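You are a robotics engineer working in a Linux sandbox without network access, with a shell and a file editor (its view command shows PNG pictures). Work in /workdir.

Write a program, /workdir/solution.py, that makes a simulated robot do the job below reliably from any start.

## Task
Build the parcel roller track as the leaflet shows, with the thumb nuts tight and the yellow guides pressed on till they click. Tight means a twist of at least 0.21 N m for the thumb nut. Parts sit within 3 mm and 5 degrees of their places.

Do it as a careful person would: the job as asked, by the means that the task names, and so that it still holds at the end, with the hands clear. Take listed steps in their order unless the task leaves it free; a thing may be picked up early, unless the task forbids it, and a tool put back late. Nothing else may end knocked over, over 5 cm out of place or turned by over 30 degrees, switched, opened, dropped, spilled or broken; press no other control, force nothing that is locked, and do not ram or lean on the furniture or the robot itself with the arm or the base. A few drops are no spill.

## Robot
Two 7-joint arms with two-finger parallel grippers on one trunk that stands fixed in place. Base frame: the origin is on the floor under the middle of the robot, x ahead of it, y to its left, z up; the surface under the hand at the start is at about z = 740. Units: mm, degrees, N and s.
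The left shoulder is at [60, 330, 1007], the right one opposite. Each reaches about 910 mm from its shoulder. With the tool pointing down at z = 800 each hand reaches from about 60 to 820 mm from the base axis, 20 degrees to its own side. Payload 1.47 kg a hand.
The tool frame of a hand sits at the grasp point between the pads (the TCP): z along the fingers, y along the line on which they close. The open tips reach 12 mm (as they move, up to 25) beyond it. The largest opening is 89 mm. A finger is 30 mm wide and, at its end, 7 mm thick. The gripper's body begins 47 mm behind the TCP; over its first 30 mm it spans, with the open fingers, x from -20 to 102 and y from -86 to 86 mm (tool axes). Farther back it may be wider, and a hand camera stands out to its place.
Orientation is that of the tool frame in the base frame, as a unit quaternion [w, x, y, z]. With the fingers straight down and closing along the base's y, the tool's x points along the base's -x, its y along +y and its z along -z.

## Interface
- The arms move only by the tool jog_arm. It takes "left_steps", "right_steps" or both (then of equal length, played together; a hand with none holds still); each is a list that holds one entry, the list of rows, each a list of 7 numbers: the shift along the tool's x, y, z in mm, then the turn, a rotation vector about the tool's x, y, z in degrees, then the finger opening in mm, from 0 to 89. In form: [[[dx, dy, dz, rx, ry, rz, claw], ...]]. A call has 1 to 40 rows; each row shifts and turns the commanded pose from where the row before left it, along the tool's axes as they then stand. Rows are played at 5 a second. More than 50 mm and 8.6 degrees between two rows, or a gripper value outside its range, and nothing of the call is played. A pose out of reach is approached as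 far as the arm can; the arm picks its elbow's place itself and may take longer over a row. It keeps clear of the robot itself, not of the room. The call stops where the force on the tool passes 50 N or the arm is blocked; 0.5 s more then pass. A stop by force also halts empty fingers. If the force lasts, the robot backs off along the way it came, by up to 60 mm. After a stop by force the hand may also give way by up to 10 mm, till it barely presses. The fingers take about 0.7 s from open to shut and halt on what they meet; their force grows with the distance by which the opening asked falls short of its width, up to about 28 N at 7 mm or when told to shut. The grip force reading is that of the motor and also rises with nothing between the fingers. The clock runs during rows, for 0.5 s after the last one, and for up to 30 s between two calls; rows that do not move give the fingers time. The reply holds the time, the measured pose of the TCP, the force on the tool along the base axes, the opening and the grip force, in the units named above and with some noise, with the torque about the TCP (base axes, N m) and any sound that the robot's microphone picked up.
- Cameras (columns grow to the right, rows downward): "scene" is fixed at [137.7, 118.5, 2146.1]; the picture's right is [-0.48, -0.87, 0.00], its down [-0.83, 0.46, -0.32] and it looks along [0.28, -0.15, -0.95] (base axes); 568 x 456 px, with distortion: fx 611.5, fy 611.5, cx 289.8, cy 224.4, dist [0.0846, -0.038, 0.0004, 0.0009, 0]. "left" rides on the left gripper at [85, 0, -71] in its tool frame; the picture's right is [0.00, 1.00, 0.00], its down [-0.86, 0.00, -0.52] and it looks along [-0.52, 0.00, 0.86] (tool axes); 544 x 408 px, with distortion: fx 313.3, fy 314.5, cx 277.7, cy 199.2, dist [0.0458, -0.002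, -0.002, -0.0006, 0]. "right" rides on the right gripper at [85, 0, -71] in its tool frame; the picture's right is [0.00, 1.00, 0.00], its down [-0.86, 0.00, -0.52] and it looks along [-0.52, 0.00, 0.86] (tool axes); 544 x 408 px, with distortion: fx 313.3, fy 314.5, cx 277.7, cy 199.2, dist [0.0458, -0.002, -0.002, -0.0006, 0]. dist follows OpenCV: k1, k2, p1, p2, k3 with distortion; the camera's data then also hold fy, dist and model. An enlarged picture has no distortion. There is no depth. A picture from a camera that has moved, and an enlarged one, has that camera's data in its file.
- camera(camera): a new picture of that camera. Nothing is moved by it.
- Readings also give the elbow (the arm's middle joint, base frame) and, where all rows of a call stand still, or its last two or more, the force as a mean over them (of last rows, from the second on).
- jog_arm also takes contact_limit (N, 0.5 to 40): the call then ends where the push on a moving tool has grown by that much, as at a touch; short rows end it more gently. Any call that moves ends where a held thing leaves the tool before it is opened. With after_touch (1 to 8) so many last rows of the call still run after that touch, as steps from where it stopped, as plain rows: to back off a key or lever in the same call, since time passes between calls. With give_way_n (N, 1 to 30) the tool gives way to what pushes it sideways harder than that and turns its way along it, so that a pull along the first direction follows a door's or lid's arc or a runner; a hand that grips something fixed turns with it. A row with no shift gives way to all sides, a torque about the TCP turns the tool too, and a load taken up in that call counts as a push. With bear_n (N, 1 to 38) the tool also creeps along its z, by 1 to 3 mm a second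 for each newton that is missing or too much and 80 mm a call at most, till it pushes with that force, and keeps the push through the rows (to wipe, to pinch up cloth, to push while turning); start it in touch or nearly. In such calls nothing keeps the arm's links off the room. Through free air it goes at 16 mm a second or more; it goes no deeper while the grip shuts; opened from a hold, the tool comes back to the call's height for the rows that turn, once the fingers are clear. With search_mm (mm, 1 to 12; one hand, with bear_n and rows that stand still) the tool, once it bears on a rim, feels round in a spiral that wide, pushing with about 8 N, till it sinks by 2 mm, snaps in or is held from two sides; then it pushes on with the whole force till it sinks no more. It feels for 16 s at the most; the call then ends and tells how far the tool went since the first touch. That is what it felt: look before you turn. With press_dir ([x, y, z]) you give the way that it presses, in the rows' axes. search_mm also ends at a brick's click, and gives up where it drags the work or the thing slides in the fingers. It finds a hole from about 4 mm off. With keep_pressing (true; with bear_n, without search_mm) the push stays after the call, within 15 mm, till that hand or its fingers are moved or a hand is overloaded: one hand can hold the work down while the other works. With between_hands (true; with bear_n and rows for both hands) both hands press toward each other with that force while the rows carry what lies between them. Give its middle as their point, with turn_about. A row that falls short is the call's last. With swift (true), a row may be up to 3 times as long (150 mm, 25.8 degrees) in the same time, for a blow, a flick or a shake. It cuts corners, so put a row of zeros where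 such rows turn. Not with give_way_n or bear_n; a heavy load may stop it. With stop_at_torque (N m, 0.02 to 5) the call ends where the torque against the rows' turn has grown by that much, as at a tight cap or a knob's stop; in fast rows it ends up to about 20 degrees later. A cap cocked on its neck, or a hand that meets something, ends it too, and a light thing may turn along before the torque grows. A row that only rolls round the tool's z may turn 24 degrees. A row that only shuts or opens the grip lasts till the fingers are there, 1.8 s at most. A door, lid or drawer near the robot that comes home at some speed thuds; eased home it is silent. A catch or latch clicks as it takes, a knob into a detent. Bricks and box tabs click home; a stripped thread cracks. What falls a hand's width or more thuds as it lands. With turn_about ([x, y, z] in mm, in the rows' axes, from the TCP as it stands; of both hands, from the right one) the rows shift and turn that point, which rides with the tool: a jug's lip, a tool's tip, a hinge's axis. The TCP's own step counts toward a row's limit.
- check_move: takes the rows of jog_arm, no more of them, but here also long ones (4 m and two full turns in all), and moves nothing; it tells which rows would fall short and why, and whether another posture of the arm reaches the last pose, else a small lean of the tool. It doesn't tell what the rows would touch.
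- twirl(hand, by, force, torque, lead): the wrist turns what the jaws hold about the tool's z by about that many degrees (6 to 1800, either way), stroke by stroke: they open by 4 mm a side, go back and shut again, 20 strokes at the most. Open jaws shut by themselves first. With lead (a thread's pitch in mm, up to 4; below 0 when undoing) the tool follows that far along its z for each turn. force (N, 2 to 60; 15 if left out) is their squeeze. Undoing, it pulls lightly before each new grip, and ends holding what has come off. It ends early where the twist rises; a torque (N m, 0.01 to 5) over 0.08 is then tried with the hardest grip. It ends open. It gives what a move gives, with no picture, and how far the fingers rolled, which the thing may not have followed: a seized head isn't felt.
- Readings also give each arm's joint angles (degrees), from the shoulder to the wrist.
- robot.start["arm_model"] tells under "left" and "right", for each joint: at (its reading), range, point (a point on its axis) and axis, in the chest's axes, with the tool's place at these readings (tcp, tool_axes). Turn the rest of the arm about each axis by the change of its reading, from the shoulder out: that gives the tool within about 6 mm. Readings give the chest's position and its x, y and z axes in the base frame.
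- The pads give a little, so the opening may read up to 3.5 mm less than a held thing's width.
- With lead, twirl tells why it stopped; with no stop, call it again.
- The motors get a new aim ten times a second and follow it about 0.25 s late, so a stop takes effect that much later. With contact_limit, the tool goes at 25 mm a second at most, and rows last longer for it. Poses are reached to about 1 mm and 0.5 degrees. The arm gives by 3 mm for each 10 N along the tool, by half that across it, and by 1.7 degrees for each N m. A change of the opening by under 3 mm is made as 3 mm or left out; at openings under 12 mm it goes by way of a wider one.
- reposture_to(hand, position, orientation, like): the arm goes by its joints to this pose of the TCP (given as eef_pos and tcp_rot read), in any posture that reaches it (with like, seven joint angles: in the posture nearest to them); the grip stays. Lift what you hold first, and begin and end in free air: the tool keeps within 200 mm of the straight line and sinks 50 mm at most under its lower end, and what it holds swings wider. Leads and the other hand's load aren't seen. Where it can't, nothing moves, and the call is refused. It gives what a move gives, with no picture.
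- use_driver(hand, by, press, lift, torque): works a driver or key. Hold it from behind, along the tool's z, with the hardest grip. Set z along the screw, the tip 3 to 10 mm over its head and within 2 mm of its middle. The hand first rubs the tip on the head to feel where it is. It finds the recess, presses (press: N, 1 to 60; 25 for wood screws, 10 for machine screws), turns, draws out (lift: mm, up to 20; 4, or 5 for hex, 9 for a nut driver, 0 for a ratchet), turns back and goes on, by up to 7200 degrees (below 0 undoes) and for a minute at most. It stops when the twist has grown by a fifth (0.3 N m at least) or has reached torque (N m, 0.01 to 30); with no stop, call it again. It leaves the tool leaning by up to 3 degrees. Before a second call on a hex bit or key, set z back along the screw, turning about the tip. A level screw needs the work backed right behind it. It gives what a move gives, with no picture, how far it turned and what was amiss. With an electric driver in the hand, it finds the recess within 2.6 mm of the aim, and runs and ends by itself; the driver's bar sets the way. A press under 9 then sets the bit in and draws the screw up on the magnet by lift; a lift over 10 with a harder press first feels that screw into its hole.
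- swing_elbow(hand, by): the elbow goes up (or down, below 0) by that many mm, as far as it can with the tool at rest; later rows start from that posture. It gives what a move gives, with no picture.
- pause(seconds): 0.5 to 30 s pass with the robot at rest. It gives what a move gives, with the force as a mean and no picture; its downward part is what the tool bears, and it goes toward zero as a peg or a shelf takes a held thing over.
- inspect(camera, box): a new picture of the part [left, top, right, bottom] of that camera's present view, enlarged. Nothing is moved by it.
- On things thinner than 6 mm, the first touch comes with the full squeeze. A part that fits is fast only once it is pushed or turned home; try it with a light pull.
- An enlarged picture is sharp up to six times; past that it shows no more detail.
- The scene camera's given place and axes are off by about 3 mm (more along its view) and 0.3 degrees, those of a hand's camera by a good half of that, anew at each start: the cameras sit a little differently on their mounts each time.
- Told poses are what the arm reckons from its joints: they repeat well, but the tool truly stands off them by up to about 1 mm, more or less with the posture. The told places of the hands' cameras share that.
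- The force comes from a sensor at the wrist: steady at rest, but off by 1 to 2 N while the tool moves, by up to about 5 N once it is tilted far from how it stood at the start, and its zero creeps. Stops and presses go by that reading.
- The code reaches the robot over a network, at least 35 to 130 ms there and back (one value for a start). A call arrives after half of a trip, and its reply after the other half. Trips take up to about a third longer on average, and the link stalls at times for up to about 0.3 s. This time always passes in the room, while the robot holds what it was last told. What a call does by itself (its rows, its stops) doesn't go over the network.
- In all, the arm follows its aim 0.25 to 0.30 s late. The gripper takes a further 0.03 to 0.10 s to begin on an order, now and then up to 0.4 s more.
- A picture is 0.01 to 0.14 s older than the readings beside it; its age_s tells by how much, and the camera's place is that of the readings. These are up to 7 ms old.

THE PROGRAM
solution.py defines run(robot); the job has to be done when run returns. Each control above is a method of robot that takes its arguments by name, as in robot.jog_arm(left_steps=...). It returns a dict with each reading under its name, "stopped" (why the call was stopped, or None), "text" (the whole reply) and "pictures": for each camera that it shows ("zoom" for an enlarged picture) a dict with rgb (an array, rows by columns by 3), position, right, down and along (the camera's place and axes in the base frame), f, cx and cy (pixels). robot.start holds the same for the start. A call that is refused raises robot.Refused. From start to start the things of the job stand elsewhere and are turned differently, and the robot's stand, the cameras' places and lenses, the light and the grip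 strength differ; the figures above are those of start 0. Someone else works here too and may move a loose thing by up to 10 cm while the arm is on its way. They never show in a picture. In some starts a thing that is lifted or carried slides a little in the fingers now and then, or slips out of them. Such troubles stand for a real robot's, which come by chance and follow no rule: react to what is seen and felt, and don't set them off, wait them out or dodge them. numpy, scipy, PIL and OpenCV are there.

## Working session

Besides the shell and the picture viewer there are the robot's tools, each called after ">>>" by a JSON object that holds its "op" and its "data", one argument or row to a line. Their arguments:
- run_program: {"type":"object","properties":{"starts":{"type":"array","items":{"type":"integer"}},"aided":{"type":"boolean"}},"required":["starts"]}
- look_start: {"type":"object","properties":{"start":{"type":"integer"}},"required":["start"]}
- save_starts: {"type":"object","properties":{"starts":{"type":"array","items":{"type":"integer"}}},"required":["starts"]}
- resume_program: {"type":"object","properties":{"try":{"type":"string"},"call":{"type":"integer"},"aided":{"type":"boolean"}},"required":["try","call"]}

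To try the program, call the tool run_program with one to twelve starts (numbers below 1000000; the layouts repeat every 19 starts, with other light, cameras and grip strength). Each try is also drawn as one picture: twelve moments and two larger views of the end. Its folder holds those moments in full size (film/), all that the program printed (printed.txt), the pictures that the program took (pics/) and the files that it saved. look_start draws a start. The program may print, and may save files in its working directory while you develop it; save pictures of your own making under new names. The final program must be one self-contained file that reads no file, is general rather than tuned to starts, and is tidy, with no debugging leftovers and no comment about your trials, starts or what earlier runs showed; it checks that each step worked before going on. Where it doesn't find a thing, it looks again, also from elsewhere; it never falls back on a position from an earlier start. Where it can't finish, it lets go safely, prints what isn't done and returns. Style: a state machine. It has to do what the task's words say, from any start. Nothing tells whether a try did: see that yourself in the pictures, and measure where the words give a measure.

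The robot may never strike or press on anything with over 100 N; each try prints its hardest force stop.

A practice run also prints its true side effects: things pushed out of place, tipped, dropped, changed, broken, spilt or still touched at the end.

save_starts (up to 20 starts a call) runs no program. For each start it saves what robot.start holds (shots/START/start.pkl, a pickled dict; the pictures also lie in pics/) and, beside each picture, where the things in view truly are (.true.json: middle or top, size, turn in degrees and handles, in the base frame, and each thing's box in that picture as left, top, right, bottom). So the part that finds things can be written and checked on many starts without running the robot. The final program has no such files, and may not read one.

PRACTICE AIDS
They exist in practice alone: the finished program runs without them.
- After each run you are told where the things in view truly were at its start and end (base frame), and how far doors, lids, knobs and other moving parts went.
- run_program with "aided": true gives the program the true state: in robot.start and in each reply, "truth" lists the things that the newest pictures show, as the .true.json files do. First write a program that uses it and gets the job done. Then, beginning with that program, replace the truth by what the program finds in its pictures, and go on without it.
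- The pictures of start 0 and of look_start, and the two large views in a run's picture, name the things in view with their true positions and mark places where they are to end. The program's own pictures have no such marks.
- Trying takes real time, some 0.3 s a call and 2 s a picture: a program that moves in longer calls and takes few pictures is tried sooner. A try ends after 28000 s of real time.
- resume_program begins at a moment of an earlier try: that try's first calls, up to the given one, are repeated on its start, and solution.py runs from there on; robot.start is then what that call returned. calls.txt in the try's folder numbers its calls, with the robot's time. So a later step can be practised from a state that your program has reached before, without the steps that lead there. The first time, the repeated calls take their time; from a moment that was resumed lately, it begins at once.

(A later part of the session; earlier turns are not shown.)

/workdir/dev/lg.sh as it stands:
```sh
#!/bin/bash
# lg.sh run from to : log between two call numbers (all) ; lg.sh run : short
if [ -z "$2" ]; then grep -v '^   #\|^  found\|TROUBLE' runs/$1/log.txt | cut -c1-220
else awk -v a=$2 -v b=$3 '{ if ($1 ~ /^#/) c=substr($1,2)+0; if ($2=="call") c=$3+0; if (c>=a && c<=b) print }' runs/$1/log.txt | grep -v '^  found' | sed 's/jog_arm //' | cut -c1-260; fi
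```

View /workdir/view/a.png

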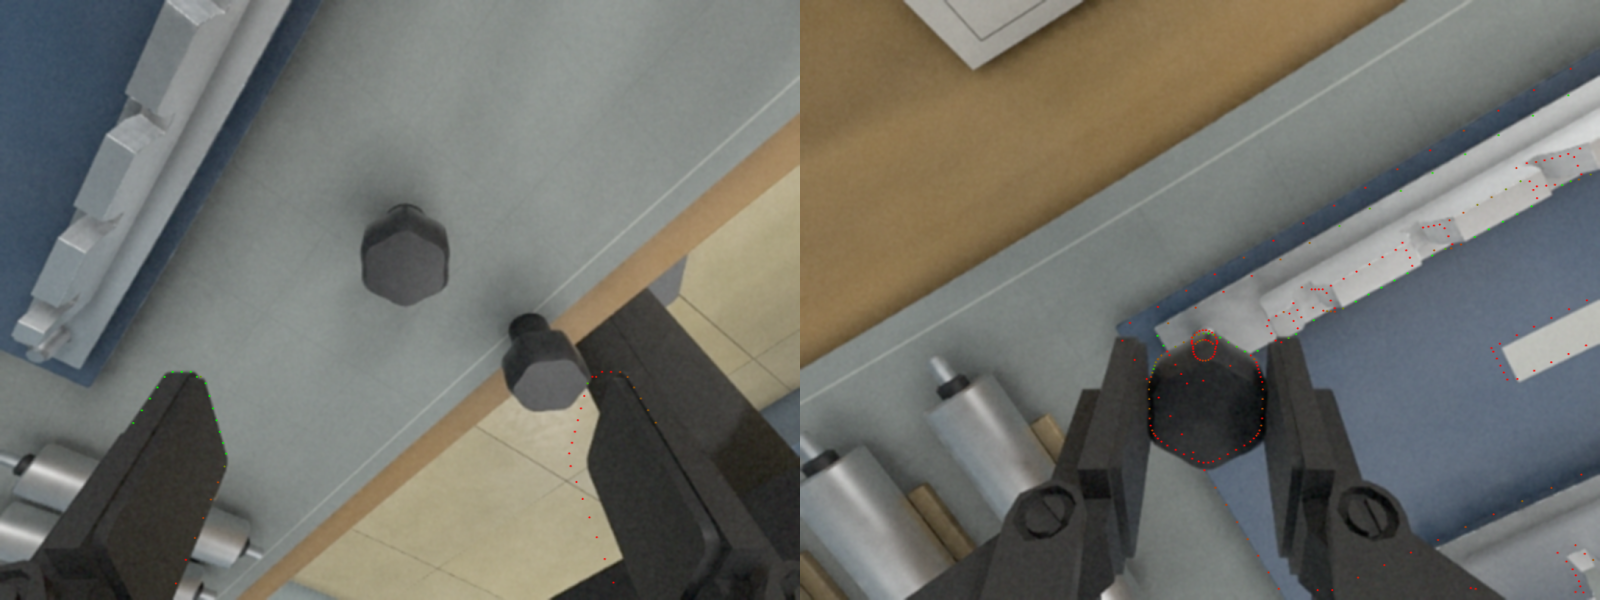

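```bash
cd /workdir; python dev/sum.py 022_start5 022_start15 | grep -v 'nut\|oller' | cut -c1-420; grep -n '^LOOK.*slot 14' runs/022_start5/log.txt runs/022_start15/log.txt
```

```text
022_start5
 FIND#0 T.70 SURV#15
  1 rail  #15 t15 c.59 r(0,0) c.45 H.64(2.5,.5,.1) T.71 T.69 L.56[ 0.2 -0.1 0.2]
  2 rail  #29 t56 c.66 r(0,0) c.49 H.70(2.1,.4,.0) T.69 T.61 L.68[0.6 0.1 0. ] REVI#43
 14 guide #288 t798 c.70 r(55,0) c.54 H.64(3.3,.0,-.0) T.55 T.66 L.58[1.1 1.8 1.1] PRES#310 !!PRESS: the side guide has not gone home RECO#324 SURV#327 T.61 L.44[2.3 1.1 2. ] PRES#340 !!PRESS: the side guide has not gone home RECO#353 SURV#356 T.62 L.43[1.4 1.3 1.1] PRES#369 !!PRESS: the side guide has not gone home RECO#383 SURV#386 T.61 L.40[1.5 0.9 1.1] PRES#399 !!PRESS: the side guide has not gone home RECO#413 S
022_start15
 FIND#0 T.57 SURV#15
  1 rail  #15 t15 c.50 r(0,0) c.51 H.62(.8,.5,.3) T.60 T.49 L.54[0.1 0.2 0.2]
  2 rail  #29 t54 c.51 r(0,0)
  2 rail  #33 t64 c.56
  2 rail  #35 t68 c.62 r(0,0) c.56 H.58(-.1,.6,-.1) T.68 T.63 L.53[0.6 0.1 0.1] REVI#49
 14 guide #320 t864 c.68 r(55,0) c.55 H.51(-4.8,.0,-.0) T.60 T.59 L.27[0.3 1.1 0.2] PRES#342 !!PRESS: the right arm stopped: stopped in row 3 (ri RECO#355 SURV#358 T.58 L.12NONE PRES#371 !!PRESS: the side guide has not gone home RECO#386 SURV#389 T.58 L.10NONE PRES#402 !!PRESS: the side guide has not gone home RECO#417 SURV#420 T.58 L.12NONE PRES#433 !!PRESS: the side guide has not gone home RECO#449 SURV#452 T.57 L.
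runs/022_start5/log.txt:515:LOOK call 288 t=798 cpu=50 slot 14 side guide
runs/022_start15/log.txt:567:LOOK call 320 t=864 cpu=64 slot 14 side guide
```

```bash
cd /workdir; dev/lg.sh 022_start5 291 324 | cut -c1-190 | grep -v '^CHOOSE'; dev/lg.sh 022_start15 323 356 | cut -c1-190
```

```text
   #291 t=806.2 reposture_to r n=0  p=[530.0, -430.2, 958.9] F=[0.8, 0.2, -0.2] T=[-0.03, 0.09, -0.02] w=88.7  
   #292 t=808.9 r n=10  p=[609.4, -448.0, 916.3] F=[0.7, 0.2, 0.1] T=[-0.03, 0.08, -0.02] w=88.7  
   #293 camera right
  closely side guide lie 0 match 0.70/50 [621.5, -478.3, 757.5, 0.0, 3.2, -14.7] from [618.3, -477.5, 759.5, -0.0, 0.0, -14.9]
APPROACH call 293 t=809 cpu=51 slot 14 side guide
  plan PLACE right cost 3.9 open 34 tool-in-part [55.0, 0.0, 23.0, 180.0, 0.0, 0.0] grip [675.9, -492.5, 777.4, 180.0, 3.2, -14.7] goal [650.9, -17.5, 796.8, 0.0, 0.0, -89.7] slack 65,68
   #294 t=812.2 r n=9  p=[675.4, -492.9, 829.1] F=[1.1, 0.5, 0.1] T=[-0.08, 0.14, 0.0] w=34.0  
   #295 camera right
  closely side guide lie 0 match 0.54/105 [621.1, -478.4, 757.4, -0.0, 3.1, -14.7] from [622.6, -479.1, 757.4, 0.0, 3.2, -14.6]
GRIP call 295 t=812 cpu=51 slot 14 side guide
   #296 t=813.8 r n=3  p=[674.8, -492.7, 794.6] F=[0.9, 0.3, -0.1] T=[-0.04, 0.12, -0.01] w=34.0  
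   #297 t=815.5 r n=5 {'contact_limit': 4.0} p=[675.3, -492.8, 776.8] F=[0.8, 0.4, 0.1] T=[-0.07, 0.11, -0.01] w=34.0  
   #298 t=816.9 r n=2  p=[675.5, -492.7, 777.1] F=[1.0, 0.4, 0.0] T=[-0.08, 0.15, -0.01] w=13.7  
PLACE call 298 t=817 cpu=51 slot 14 side guide
   #299 t=822.8 r n=24  p=[651.5, -72.2, 833.3] F=[0.5, 0.3, -0.5] T=[-0.08, 0.05, -0.02] w=13.7  
   #300 camera right
  held [0.46, 0.64] change [3.3, -0.8, 0.0, -0.0, -0.0, 0.1] pose [650.4, -20.3, 810.8, 0.1, 0.2, -89.5]
  track match 0.55/97 change [0.18, -2.14, 0.93, -0.0, -0.0, 0.19] bed [582.7, -18.1, 756.9, -0.0, 0.0, -89.7]
   #301 t=824.1 r n=2  p=[649.7, -69.1, 828.0] F=[1.0, 0.4, -0.6] T=[-0.09, 0.13, -0.01] w=13.7  
   #302 t=826.4 r n=9 {'contact_limit': 3.0} p=[650.6, -68.6, 817.0] F=[0.7, 0.0, 1.3] T=[-0.15, 0.09, -0.01] w=13.7 stopped in row 8 (right hand): the force on the tool changed by as much a
   #303 t=827.6 r n=3  p=[650.4, -68.6, 816.9] F=[0.5, -0.8, 4.9] T=[0.02, 0.07, 0.11] w=13.7  
   #304 t=828.8 r n=3  p=[650.9, -68.6, 816.9] F=[-0.2, 0.8, 6.4] T=[-0.4, 0.11, -0.04] w=13.7  
   #305 t=830.0 r n=3  p=[651.0, -68.6, 816.8] F=[-0.5, -0.2, 8.2] T=[-0.11, 0.14, 0.0] w=13.7  
   #306 t=831.3 r n=3  p=[651.0, -68.6, 816.8] F=[-2.2, -1.2, 11.2] T=[-0.09, 0.19, 0.0] w=13.7  
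   #307 t=832.3 r n=2  p=[650.8, -68.6, 816.8] F=[0.3, 0.0, 0.6] T=[0.1, 0.07, 0.02] w=13.7  
   #308 t=833.5 r n=2  p=[651.0, -68.5, 816.8] F=[0.7, 0.4, 0.1] T=[-0.07, 0.1, -0.01] w=19.6  
CHECK call 308 t=834 cpu=52 slot 14 side guide
   #309 t=836.7 r n=12  p=[635.8, -4.1, 954.2] F=[0.7, 0.4, 0.0] T=[-0.05, 0.09, -0.02] w=88.4  
   #310 camera right
  track match 0.66/278 change [0.42, 0.15, 0.02, 0.0, -0.0, -0.03] bed [582.8, -18.5, 757.0, -0.0, 0.0, -89.7]
  laid side guide match 0.58/51 off-home [-1.1, 0.8, 1.8, -0.0, 1.1, 0.0] misfit [1.1 1.8 1.1]
PRESS call 310 t=837 cpu=52 slot 14 side guide
   #311 t=840.5 r n=13  p=[649.3, -17.0, 851.9] F=[0.7, 0.3, 0.1] T=[-0.04, 0.1, -0.02] w=0.0  
   #312 t=843.8 r n=15 {'contact_limit': 3.0} p=[649.5, -17.1, 831.0] F=[0.7, 0.1, 0.9] T=[-0.06, 0.1, -0.01] w=0.0 stopped in row 13 (right hand): the force on the tool changed by as much a
   #313 t=845.0 r n=3  p=[649.7, -16.9, 831.0] F=[-1.6, -1.3, 6.0] T=[-0.04, 0.12, -0.03] w=0.0  
   #314 t=846.2 r n=3  p=[649.8, -17.0, 830.9] F=[-4.0, -1.9, 11.2] T=[-0.09, 0.24, -0.03] w=0.0  
   #315 t=847.4 r n=3  p=[649.6, -17.0, 830.9] F=[-5.6, -3.7, 16.1] T=[-0.12, 0.27, 0.01] w=0.0  
   #316 t=848.6 r n=3  p=[649.5, -17.0, 830.9] F=[-5.5, -3.5, 20.3] T=[-0.18, 0.33, 0.0] w=0.0  
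   #317 t=849.9 r n=3  p=[649.5, -17.0, 830.9] F=[-5.0, -3.2, 24.3] T=[-0.18, 0.36, 0.0] w=0.0  
   #318 t=851.1 r n=3  p=[649.5, -17.0, 830.9] F=[-8.0, -4.7, 30.0] T=[-0.29, 0.46, 0.0] w=0.0  
   #319 t=852.4 r n=3  p=[649.4, -17.0, 830.9] F=[-6.2, -3.5, 31.6] T=[-0.28, 0.42, -0.01] w=0.0  
   #320 t=853.6 r n=3  p=[649.3, -17.1, 830.9] F=[-4.4, -2.6, 31.9] T=[-0.24, 0.39, 0.01] w=0.0  
   #321 t=854.8 r n=3  p=[649.2, -17.1, 831.0] F=[-3.1, -1.6, 33.5] T=[-0.26, 0.35, 0.0] w=0.0  
   #322 t=856.1 r n=3  p=[649.2, -17.1, 831.0] F=[-3.7, -2.2, 35.0] T=[-0.24, 0.38, 0.02] w=0.0  
   #323 t=857.5 r n=4  p=[649.0, -17.0, 831.1] F=[0.4, 0.3, 0.6] T=[-0.1, 0.06, -0.01] w=0.0  
   #324 t=858.7 r n=3  p=[648.8, -16.9, 856.0] F=[0.5, 0.2, -0.1] T=[-0.04, 0.06, -0.02] w=0.0  
PRINT Trouble in PRESS: the side guide has not gone home
!! TROUBLE in PRESS
RECOVER call 324 t=859 cpu=53 slot 14 side guide
   #323 t=872.4 reposture_to r n=0  p=[515.0, -482.7, 959.4] F=[0.6, 0.1, 0.3] T=[-0.01, 0.09, 0.02] w=88.4  
   #324 t=874.3 r n=6  p=[626.4, -521.1, 964.8] F=[0.5, 0.3, 0.7] T=[-0.05, 0.1, -0.01] w=88.4  
   #325 camera right
  closely side guide lie 0 match 0.68/50 [635.5, -525.4, 759.5, 0.0, 0.0, -0.0] from [635.4, -525.4, 759.5, 0.0, 0.0, -0.0]
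APPROACH call 325 t=874 cpu=65 slot 14 side guide
  plan PLACE right cost 5.1 open 34 tool-in-part [55.0, -0.0, 23.0, 180.0, 0.0, 0.0] grip [690.5, -525.4, 782.5, 180.0, 0.0, -0.0] goal [749.1, -171.7, 797.3, 0.0, -0.0, -89.7] slack 55,16
   #326 t=877.1 r n=6  p=[689.6, -525.2, 834.4] F=[0.7, -0.1, 0.5] T=[-0.01, 0.1, 0.0] w=33.6  
   #327 camera right
  closely side guide lie 0 match 0.55/106 [635.5, -525.0, 759.5, 0.0, -0.0, 0.0] from [636.5, -524.9, 759.5, 0.0, 0.0, 0.0]
GRIP call 327 t=877 cpu=65 slot 14 side guide
   #328 t=878.7 r n=3  p=[690.6, -524.4, 799.9] F=[0.6, -0.1, 0.7] T=[-0.01, 0.08, 0.01] w=33.6  
   #329 t=880.4 r n=5 {'contact_limit': 4.0} p=[690.7, -524.5, 782.2] F=[0.5, 0.0, 0.7] T=[-0.02, 0.08, 0.01] w=33.6  
   #330 t=881.6 r n=2  p=[690.7, -524.4, 782.5] F=[0.8, 0.2, 0.8] T=[-0.05, 0.09, 0.0] w=13.6  
PLACE call 330 t=882 cpu=65 slot 14 side guide
   #331 t=887.1 r n=22  p=[749.0, -226.3, 834.0] F=[0.5, 0.0, 0.0] T=[-0.04, 0.05, 0.0] w=13.6  
   #332 camera right
  held [0.4, 0.51] change [-4.8, -0.1, 0.0, 0.0, -0.0, 0.2] pose [748.2, -166.4, 810.8, -0.0, -0.2, -89.2]
  track match 0.60/118 change [-0.58, 0.27, -0.48, -0.0, 0.0, -0.04] bed [683.4, -171.2, 756.1, -0.0, 0.0, -89.9]
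   #333 t=888.5 r n=2  p=[749.3, -231.2, 827.6] F=[0.4, -0.1, 0.3] T=[-0.04, 0.04, 0.0] w=13.6  
   #334 t=890.6 r n=9 {'contact_limit': 3.0} p=[749.7, -230.7, 818.3] F=[0.0, 0.0, 2.2] T=[-0.09, 0.13, -0.03] w=13.6 stopped in row 7 (right hand): the force on the tool changed by as much 
   #335 t=891.9 r n=3  p=[750.0, -230.7, 818.3] F=[-0.8, -0.4, 4.9] T=[-0.01, 0.14, 0.0] w=13.6  
   #336 t=893.2 r n=3  p=[749.9, -230.7, 818.3] F=[-0.3, 0.1, 7.0] T=[-0.03, 0.12, 0.01] w=13.6  
   #337 t=894.5 r n=3  p=[750.0, -230.7, 818.3] F=[-3.2, 0.1, 10.0] T=[-0.02, 0.24, -0.01] w=13.6  
   #338 t=895.7 r n=3  p=[749.9, -230.7, 818.3] F=[-2.5, -0.3, 10.9] T=[-0.01, 0.22, 0.0] w=13.6  
   #339 t=897.0 r n=3  p=[749.9, -230.7, 818.3] F=[0.8, 0.1, 1.2] T=[-0.04, 0.09, 0.01] w=13.6  
   #340 t=898.3 r n=2  p=[749.9, -230.7, 818.2] F=[0.6, 0.0, 0.8] T=[-0.02, 0.08, 0.01] w=19.7  
CHECK call 340 t=898 cpu=66 slot 14 side guide
   #341 t=901.5 r n=12  p=[736.4, -158.7, 953.9] F=[0.6, 0.3, 1.0] T=[-0.04, 0.1, -0.03] w=88.4  
   #342 camera right
  track match 0.59/275 change [-0.42, 0.18, 0.26, -0.0, -0.0, -0.02] bed [683.6, -170.8, 756.3, -0.0, -0.0, -89.9]
  laid side guide match 0.27/51 off-home [0.2, 0.2, 1.1, 0.0, -0.2, 0.2] misfit [0.3 1.1 0.2]
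PRESS call 342 t=902 cpu=66 slot 14 side guide
   #343 t=904.7 r n=11  p=[758.7, -168.7, 853.3] F=[0.4, 0.2, 0.5] T=[-0.05, 0.06, 0.0] w=0.0  
   #344 t=908.0 r n=15 {'contact_limit': 3.0} p=[759.8, -168.9, 832.6] F=[0.3, 0.2, 1.1] T=[-0.05, 0.11, 0.0] w=0.0 stopped in row 13 (right hand): the force on the tool changed by as much a
   #345 t=909.3 r n=3  p=[760.3, -169.0, 832.7] F=[-0.7, -0.7, 5.1] T=[-0.07, 0.16, 0.01] w=0.0  
   #346 t=910.6 r n=3  p=[761.4, -168.9, 832.9] F=[-1.4, -1.1, 9.3] T=[-0.08, 0.22, 0.02] w=0.0  
   #347 t=911.9 r n=3  p=[761.9, -169.0, 833.1] F=[-1.6, -1.1, 13.1] T=[-0.05, 0.24, 0.0] w=0.0  
   #348 t=913.2 r n=3  p=[762.4, -169.1, 833.2] F=[-1.5, -1.0, 16.6] T=[-0.04, 0.26, 0.0] w=0.0  
   #349 t=914.5 r n=3  p=[764.3, -169.2, 833.0] F=[0.6, -1.2, 20.1] T=[-0.04, 0.25, 0.03] w=0.0  
   #350 t=915.7 r n=3  p=[765.5, -169.0, 832.9] F=[0.7, -1.0, 23.8] T=[-0.06, 0.32, -0.01] w=0.0  
   #351 t=917.0 r n=3  p=[765.7, -169.0, 832.9] F=[-1.5, -1.2, 28.1] T=[-0.06, 0.4, -0.01] w=0.0  
   #352 t=918.3 r n=3  p=[765.9, -169.0, 832.8] F=[-3.6, -1.8, 31.9] T=[-0.06, 0.49, 0.0] w=0.0  
   #353 t=919.6 r n=3  p=[765.9, -169.0, 832.8] F=[-2.3, -1.5, 32.2] T=[-0.04, 0.45, -0.02] w=0.0  
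   #354 t=920.8 r n=3  p=[766.0, -169.0, 832.8] F=[-3.6, -1.8, 34.4] T=[-0.04, 0.51, 0.0] w=0.0  
   #355 t=922.6 r n=3  p=[766.9, -169.3, 832.9] F=[0.8, 0.3, 1.2] T=[-0.05, 0.12, 0.0] w=0.0 stopped in row 3 (right hand): the arm was blocked; the commanded pose is now the measured one 
PRINT Trouble in PRESS: the right arm stopped: stopped in row 3 (right hand): the arm was blocked; the commanded pose is now the measured one
!! TROUBLE in PRESS
RECOVER call 355 t=923 cpu=66 slot 14 side guide
   #356 t=923.9 r n=2  p=[767.8, -170.3, 833.6] F=[1.0, -1.1, 3.1] T=[-0.05, 0.07, 0.02] w=5.5  
```

```bash
cd /workdir; ls dev dev/src runs | head -120; wc -l dev/src/*.py; cat dev/src/00_head.py dev/src/10_shapes.py
```

```text
dev:
a1.py
a2.py
a3.py
a4.py
a5.py
build.sh
c1.py
cam.py
conf.json
dbg.py
e1.py
e2.py
e3.py
e4.py
e5.py
ed.py
f1.py
lg.sh
lib0.py
lib1.py
m1.py
mm.py
reheld.py
relook.py
src
sum.py
times.py
tp.py
vt.py

dev/src:
00_head.py
10_shapes.py
20_vision.py
25_table.py
30_survey.py
40_arm.py
50_plan.py
60_job.py

runs:
002_start0
003_start0
004_start11
004_start4
005_start0
006_start0
007_start1
008_start0
009_start0
010_start7
011_start7
012_start7
013_start1
013_start11
013_start16
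013_start18
013_start4
013_start6
015_start7
016_start1
016_start11
016_start14
016_start4
017_start0
017_start2
017_start3
017_start9
018_start0
018_start3
019_start1
019_start11
019_start4
019_start9
020_start1
020_start11
020_start4
020_start5
021_start5
022_start10
022_start11
022_start12
022_start13
022_start15
022_start17
022_start5
022_start8
   84 dev/src/00_head.py
  276 dev/src/10_shapes.py
  252 dev/src/20_vision.py
  160 dev/src/25_table.py
  194 dev/src/30_survey.py
  239 dev/src/40_arm.py
  231 dev/src/50_plan.py
  496 dev/src/60_job.py
 1932 total
"""Builds the parcel roller track: rails, thumb nuts, rollers, side guides and end stop.

Things are found by fitting the edges of their models to the pictures, roughly in the scene
camera and then finely in a hand camera. The job is a state machine (class Job). Lengths are in
mm, angles in degrees and forces in N; a pose is a 4 x 4 matrix, in the base frame unless stated.
"""
import itertools
import math
import re
from dataclasses import dataclass, replace
from enum import Enum, auto
from functools import cached_property, lru_cache

import cv2
import numpy as np
from scipy.optimize import linear_sum_assignment
from scipy.spatial import ConvexHull
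from scipy.spatial.transform import Rotation

TABLE_Z, MAT_Z, BED_Z = 740.0, 749.0, 756.0


# --------------------------------------------------------------------------------------------
# Poses
# --------------------------------------------------------------------------------------------

def make_pose(position, axes):
    pose = np.eye(4)
    pose[:3, :3], pose[:3, 3] = axes, position
    return pose


def shift(x=0.0, y=0.0, z=0.0):
    return make_pose((x, y, z), np.eye(3))


def turn(x=0.0, y=0.0, z=0.0):
    """The pose that turns by the rotation vector (x, y, z)."""
    return make_pose((0, 0, 0), cv2.Rodrigues(np.radians([x, y, z]))[0])


def twist(six):
    return shift(*six[:3]) @ turn(*six[3:])


def untwist(pose):
    return np.r_[pose[:3, 3], Rotation.from_matrix(pose[:3, :3]).as_rotvec(degrees=True)]


def invert(pose):
    return make_pose(-pose[:3, :3].T @ pose[:3, 3], pose[:3, :3].T)


def place(pose, points):
    return np.asarray(points, float) @ pose[:3, :3].T + pose[:3, 3]


def raised(pose, by):
    return shift(z=by) @ pose


def heading_of(vector):
    return math.degrees(math.atan2(vector[1], vector[0]))


def wrap(angle, period=360.0):
    return (angle + period / 2) % period - period / 2


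def levelled(pose):
    """The pose with its z set upright."""
    return shift(*pose[:3, 3]) @ turn(z=heading_of(pose[:3, 0]))


def angle_between(a, b):
    return math.degrees(math.acos(max(-1.0, min(1.0, float(np.dot(a, b))))))


def apart(a, b):
    return float(np.linalg.norm(a[:3, 3] - b[:3, 3]))


def ramp(value, zero, one):
    return np.clip((value - zero) / (one - zero), 0.0, 1.0)
# --------------------------------------------------------------------------------------------
# Models of the things
# --------------------------------------------------------------------------------------------

METAL, BLACK, YELLOW, RED, BLUE, WHITE, SHADE = range(7)


def block(xs, ys, zs):
    return np.array(list(itertools.product(xs, ys, zs)), float)


def lathe(profile, at=(0.0, 0.0), sides=24, lobes=0.0):
    """Corners of a round body along z from (radius, z) pairs; lobes is the height of six ribs."""
    angle = np.arange(sides) * 2 * np.pi / sides
    ribs = lobes * np.cos(6 * angle)
    return np.vstack([np.c_[at[0] + (r + ribs) * np.cos(angle), at[1] + (r + ribs) * np.sin(angle),
                            np.full(sides, z)] for r, z in profile])


class Solid:
    """A convex piece of a thing, in one paint."""

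    def __init__(self, paint, corners):
        self.paint, self.corners = paint, np.asarray(corners, float)
        self.hull = ConvexHull(self.corners)
        planes = np.unique(self.hull.equations.round(4), axis=0)
        self.normals, self.offsets = planes[:, :3], planes[:, 3]

    def depth(self, points):
        """How far outside the points lie; below 0 is inside."""
        return (points @ self.normals.T + self.offsets).max(axis=-1)

    def hides(self, eye, points):
        at_eye = self.normals @ eye + self.offsets + 0.04
        fall = at_eye - (points @ self.normals.T + self.offsets + 0.04)
        crossing = at_eye / np.where(np.abs(fall) < 1e-9, 1e-9, fall)
        enters = np.where(fall > -1e-9, crossing, 0.0).max(axis=1).clip(min=0.0)
        leaves = np.where(fall <= -1e-9, crossing, 1.0).min(axis=1).clip(max=1.0)
        return enters < leaves

    def cover(self, points, up, margin):
        """How far the points have to go along up for all to stay clear of the solid by margin."""
        rate = self.normals @ up
        rate[np.abs(rate) < 1e-6] = 1e-6
        crossing = (margin - self.offsets - points @ self.normals.T) / rate
        enters, leaves = crossing[:, rate < 0].max(axis=1), crossing[:, rate > 0].min(axis=1)
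        return leaves[enters < leaves].max(initial=-np.inf)

    def edge_samples(self):
        """Rows of: point, step along the edge, the normals of its two faces, paint."""
        rows, normals, facets = [], self.hull.equations[:, :3], self.hull.simplices
        for a, neighbours in enumerate(self.hull.neighbors):
            for b in neighbours[neighbours > a]:
                if normals[a] @ normals[b] < 0.9999:
                    start, end = self.corners[np.intersect1d(facets[a], facets[b])]
                    count = math.ceil(np.linalg.norm(end - start) ** 0.6 / 1.2)
                    step = (end - start) / count
                    rows += [np.r_[start + (k + 0.5) * step, step, normals[a], normals[b],
                                   self.paint] for k in range(count)]
        return np.array(rows)


class Shape:
    """A thing as a union of convex solids."""

    def __init__(self, solids):
        self.solids = solids
        self.corners = np.vstack([solid.corners for solid in solids])
        self.low, self.high = self.corners.min(axis=0), self.corners.max(axis=0)
        self.size = self.high - self.low
        self.box = block(*zip(self.low, self.high))

    @cached_property
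    def edges(self):
        """Samples of the edges that are not buried in another solid."""
        kept = []
        for solid in self.solids:
            rows = solid.edge_samples()
            for other in self.solids:
                if other is not solid:
                    rows = rows[other.depth(rows[:, :3]) > 0.03]
            kept.append(rows)
        return np.vstack(kept)

    @cached_property
    def skin(self):
        """Points on the shape, about 4 mm apart along its edges."""
        points = np.vstack([self.corners, self.edges[:, :3]])
        return points[np.unique((points / 4).round(), axis=0, return_index=True)[1]]

    def moved(self, pose):
        return Shape([Solid(solid.paint, place(pose, solid.corners)) for solid in self.solids])

    def laid(self, rotation):
        """The shape turned, with its origin in the middle of its box."""
        turned = self.moved(rotation)
        return turned.moved(shift(*-(turned.low + turned.high) / 2))


STUD_X, STUD_Y, STUD_HEIGHT, SOCKET_X = 152.0, 66.0, 17.0, 152.0
NOTCH_XS = 38.0 * np.arange(-3, 4)
MAT_RANGES = ((-451, 451), (-231, 131))     # along the bed's x and y, as it lies at the start
TABLE_RANGES = ((-660, 660), (-330, 230))
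LEAFLET_RANGES = ((-300, 300), (145, 545))


def room_shape():
    """The table, the mat and the leaflet's tent, in the frame of the bed at the start."""
    table, (front, back) = TABLE_Z - BED_Z, LEAFLET_RANGES[1]
    return Shape([Solid(SHADE, block((-1000, 1000), (-400, 800), (-60, table))),
                  Solid(SHADE, block(*MAT_RANGES, (table, MAT_Z - BED_Z))),
                  Solid(WHITE, [(x, y, z) for x in LEAFLET_RANGES[0]
                                for y, z in ((front, table), ((front + back) / 2, 140), (back, table))])])


def bed_shape():
    """The bed; its origin is the middle of its top and x runs along the arrow."""
    solids = [Solid(BLUE, block((-180, 180), (-85, 85), (-7, 0))),
              Solid(WHITE, block((-60, 20), (-8, 8), (0.1, 0.2))),
              Solid(WHITE, [(x, y, z) for x, y in ((18, -22.5), (18, 22.5), (60, 0))
                            for z in (0.1, 0.2)]),
              Solid(BLUE, block((SOCKET_X - 9.4, SOCKET_X + 9.4), (-28.4, 28.4), (-1, 19.7))),
              Solid(METAL, block((SOCKET_X - 9.5, SOCKET_X + 9.5), (-28.5, 28.5), (19.8, 19.9)))]
    for at in itertools.product((-STUD_X, STUD_X), (-STUD_Y, STUD_Y)):
        solids.append(Solid(METAL, lathe([(3.9, -1), (3.9, STUD_HEIGHT - 0.7)], at, sides=12)))
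    return Shape(solids)


def rail_shape():
    solids = [Solid(METAL, block((-166, 166), (-13, 13), (0, 4))),
              Solid(METAL, block((-128, 128), (-4, 4), (2, 19)))]
    walls = np.r_[-128.0, NOTCH_XS, 128.0]
    for left, right in zip(walls, walls[1:]):
        start, end = float(left > -128), float(right < 128)
        solids.append(Solid(METAL, np.vstack([
            block((left + 3.3 * start, right - 3.3 * end), (-4, 4), (2, 26)),
            block((left + 6.3 * start, right - 6.3 * end), (-4, 4), (34,))])))
    for x in (-STUD_X, STUD_X):
        solids.append(Solid(SHADE, lathe([(4.8, 4.1), (4.8, 4.2)], (x, 0), sides=12)))
    return Shape(solids)


def nut_shape():
    return Shape([Solid(BLACK, lathe([(8.6, 0), (8.6, 20)])),
                  Solid(BLACK, lathe([(12.7, 17.5), (14.85, 23.5), (14.85, 33.7), (13.5, 37)],
                                     sides=36, lobes=0.8))])


def roller_shape():
    solids = [Solid(METAL, lathe([(11.55, -56), (12.55, -55), (12.55, 55), (11.55, 56)]))]
    for end in (-1, 1):
        solids += [Solid(BLACK, lathe([(5, 55.5 * end), (5, 60.5 * end), (4.5, 61 * end)], sides=12)),
                   Solid(METAL, lathe([(2.85, 60.5 * end), (2.85, 71 * end)], sides=12))]
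    return Shape(solids).moved(turn(y=90))


def guide_shape():
    """A bar, and under it the two lips that snap onto a rail."""
    ends = (-127.1, 127.1)
    return Shape([Solid(YELLOW, block(ends, (-6.55, 6.55), (5.5, 21))),
                  *(Solid(YELLOW, block(ends, (4.3 * side, 6.55 * side), (0, 6))) for side in (-1, 1))])


def stop_shape():
    return Shape([Solid(RED, np.vstack([block((-25, 25), (-6, 6), (-29, 29)),
                                        block((-23.5, 23.5), (-4.5, 4.5), (-31, 31))]))])


def tip_reach(opening):
    """How far the finger tips stand beyond the TCP."""
    return float(np.interp(opening, (0, 20, 35, 45, 60, 89), (23.9, 24.8, 24.2, 23.1, 20.7, 12.0)))


def finger_blocks(opening):
    """Corners of the fingers' tips, shanks and links, in the tool frame."""
    inner, tip = opening / 2, tip_reach(opening)
    pieces = []
    for side in (-1, 1):
        def slab(thickness, *heights):
            return block((-15, 15), (side * inner, side * (inner + thickness)), heights)
        pieces += [slab(6.5, tip, tip - 18), slab(12, tip - 17, tip - 40),
                   np.vstack([slab(16, tip - 38), slab(48 - inner / 4, tip - 68)])]
    return pieces


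@lru_cache
def hand_points(opening):
    """Points on the fingers, the gripper's body, its camera and the wrist, in the tool frame."""
    pieces = finger_blocks(opening) + [block((-20, 20), (-60, 60), (-47, -110)),
                                       block((20, 102), (-18, 18), (-50, -95)),
                                       block((-45, 45), (-45, 45), (-110, -250))]
    shape = Shape([Solid(BLACK, corners) for corners in pieces])
    return np.vstack([shape.corners, shape.skin])


def open_finger_tips():
    """The outline of the fully open finger tips that a hand camera sees, in the tool frame."""
    solids = []
    for side in (-1, 1):
        solids += [Solid(BLACK, block((-0.7, 14.3), (side * 46.3, side * 52.45), (-5.4, 11.55))),
                   Solid(BLACK, block((-14.7, 13.3), (side * 44.45, side * 47.3), (-21.4, 11.05)))]
    shape = Shape(solids).moved(invert(CAMERA_TILT) @ shift(0.42, 0, -0.69))
    x, _, z = place(CAMERA_TILT, shape.edges[:, :3]).T
    shape.edges = shape.edges[(z > -5) | ((x < -2) & (z > -20))]
    return shape


CAMERA_TILT = turn(y=-31.2)
CAMERA_IN_TOOL = shift(85, 0, -71) @ CAMERA_TILT @ turn(z=90)
OPEN_FINGER_TIPS = open_finger_tips()
ROOM, BED = room_shape(), bed_shape()
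CHOCKS = Shape([Solid(SHADE, block((-29, 29), (-18, 18), (-12.3, -4.7)))])      # under a roller


@dataclass(frozen=True, eq=False)
class Lie:
    """A way in which a part can rest. Its z is up, and the fingers close on it along y."""
    shape: Shape
    roll: float             # about x, from the upright lie to this one
    width: float            # between the pads
    depth: float            # of the finger tips under its top
    spots: tuple = (0,)     # along x, where it may be gripped
    ways: tuple = (0,)      # headings to try, from that of its look from above
    leaning: tuple = (0, 0)     # about x and y, by which it leans at rest
    is_round: bool = False


def make_lie(shape, rotation, *rest, **named):
    return Lie(shape.laid(turn(z=rotation[2]) @ turn(*rotation[:2])), rotation[0], *rest, **named)


@dataclass(frozen=True, eq=False)
class Kind:
    name: str
    paint: int
    lies: tuple             # the upright one first
    bar: tuple              # length and width of its look from above, and that look's height
    entry: float            # how far it sinks between first meeting its place and resting there
    proud: float            # how much too high it rests until it is made fast
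    pecks: tuple            # steps along x and y and about z by which to feel for its place
    bedding: float = 0      # the push with which the hand that holds it sets it in
    push: float = 0         # the most that it takes to press it home

    @property
    def upright(self):
        return self.lies[0]

    @property
    def is_long(self):
        return self.upright.shape.size[0] > 100


RAIL_SPOTS = (0, -19, 19, -57, 57, -95, 95)
GUIDE_SPOTS = (0, -25, 25, -55, 55, -75, 75)
RAIL = Kind("rail", METAL,
            (make_lie(rail_shape(), (0, 0, 0), 8, 24, RAIL_SPOTS),
             make_lie(rail_shape(), (90, 0, 0), 34, 23, RAIL_SPOTS, (0, 180), (16.7, 0))),
            (332, 26, 753), 17, 0, (1.2, 1.2, 0.4))
NUT = Kind("thumb nut", BLACK,
           (make_lie(nut_shape(), (0, 0, 0), 31, 13, ways=(0, 30), is_round=True),
            make_lie(nut_shape(), (0, 90, 0), 31, 22, (5,), tuple(range(0, 360, 30)), (0, -16.5)),
            make_lie(nut_shape(), (0, 180, 0), 31, 30, ways=(0, 30), is_round=True)),
           (26, 26, 774), 6, 7, (1.5, 1.5, 0))
ROLLER = Kind("roller", METAL,
              (make_lie(roller_shape(), (0, 0, 0), 25, 16, (0, -15, 15, -30, 30)),),
              (113, 25, 762), 15, 0, (1.2, 1.5, 0))
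GUIDE = Kind("side guide", YELLOW,
             (make_lie(guide_shape(), (0, 0, 0), 14, 12, GUIDE_SPOTS),
              make_lie(guide_shape(), (90, 0, 0), 21, 11, GUIDE_SPOTS, (0, 180)),
              make_lie(guide_shape(), (180, 0, 0), 14, 16, GUIDE_SPOTS)),
             (256, 14, 760), 4, 1.3, (0, 1.3, 0.5), bedding=8, push=34)
STOP = Kind("end stop", RED,
            (make_lie(stop_shape(), (0, 0, 0), 12, 22, ways=(0, 90)),
             make_lie(stop_shape(), (0, 90, 0), 12, 22, (0, 15), (0, 90)),
             make_lie(stop_shape(), (90, 0, 90), 50, 10, (0, 15), (0, 45, 90, 135))),
            (50, 14, 775), 20, 0, (1.3, 1.3, 0), bedding=24, push=24)
```

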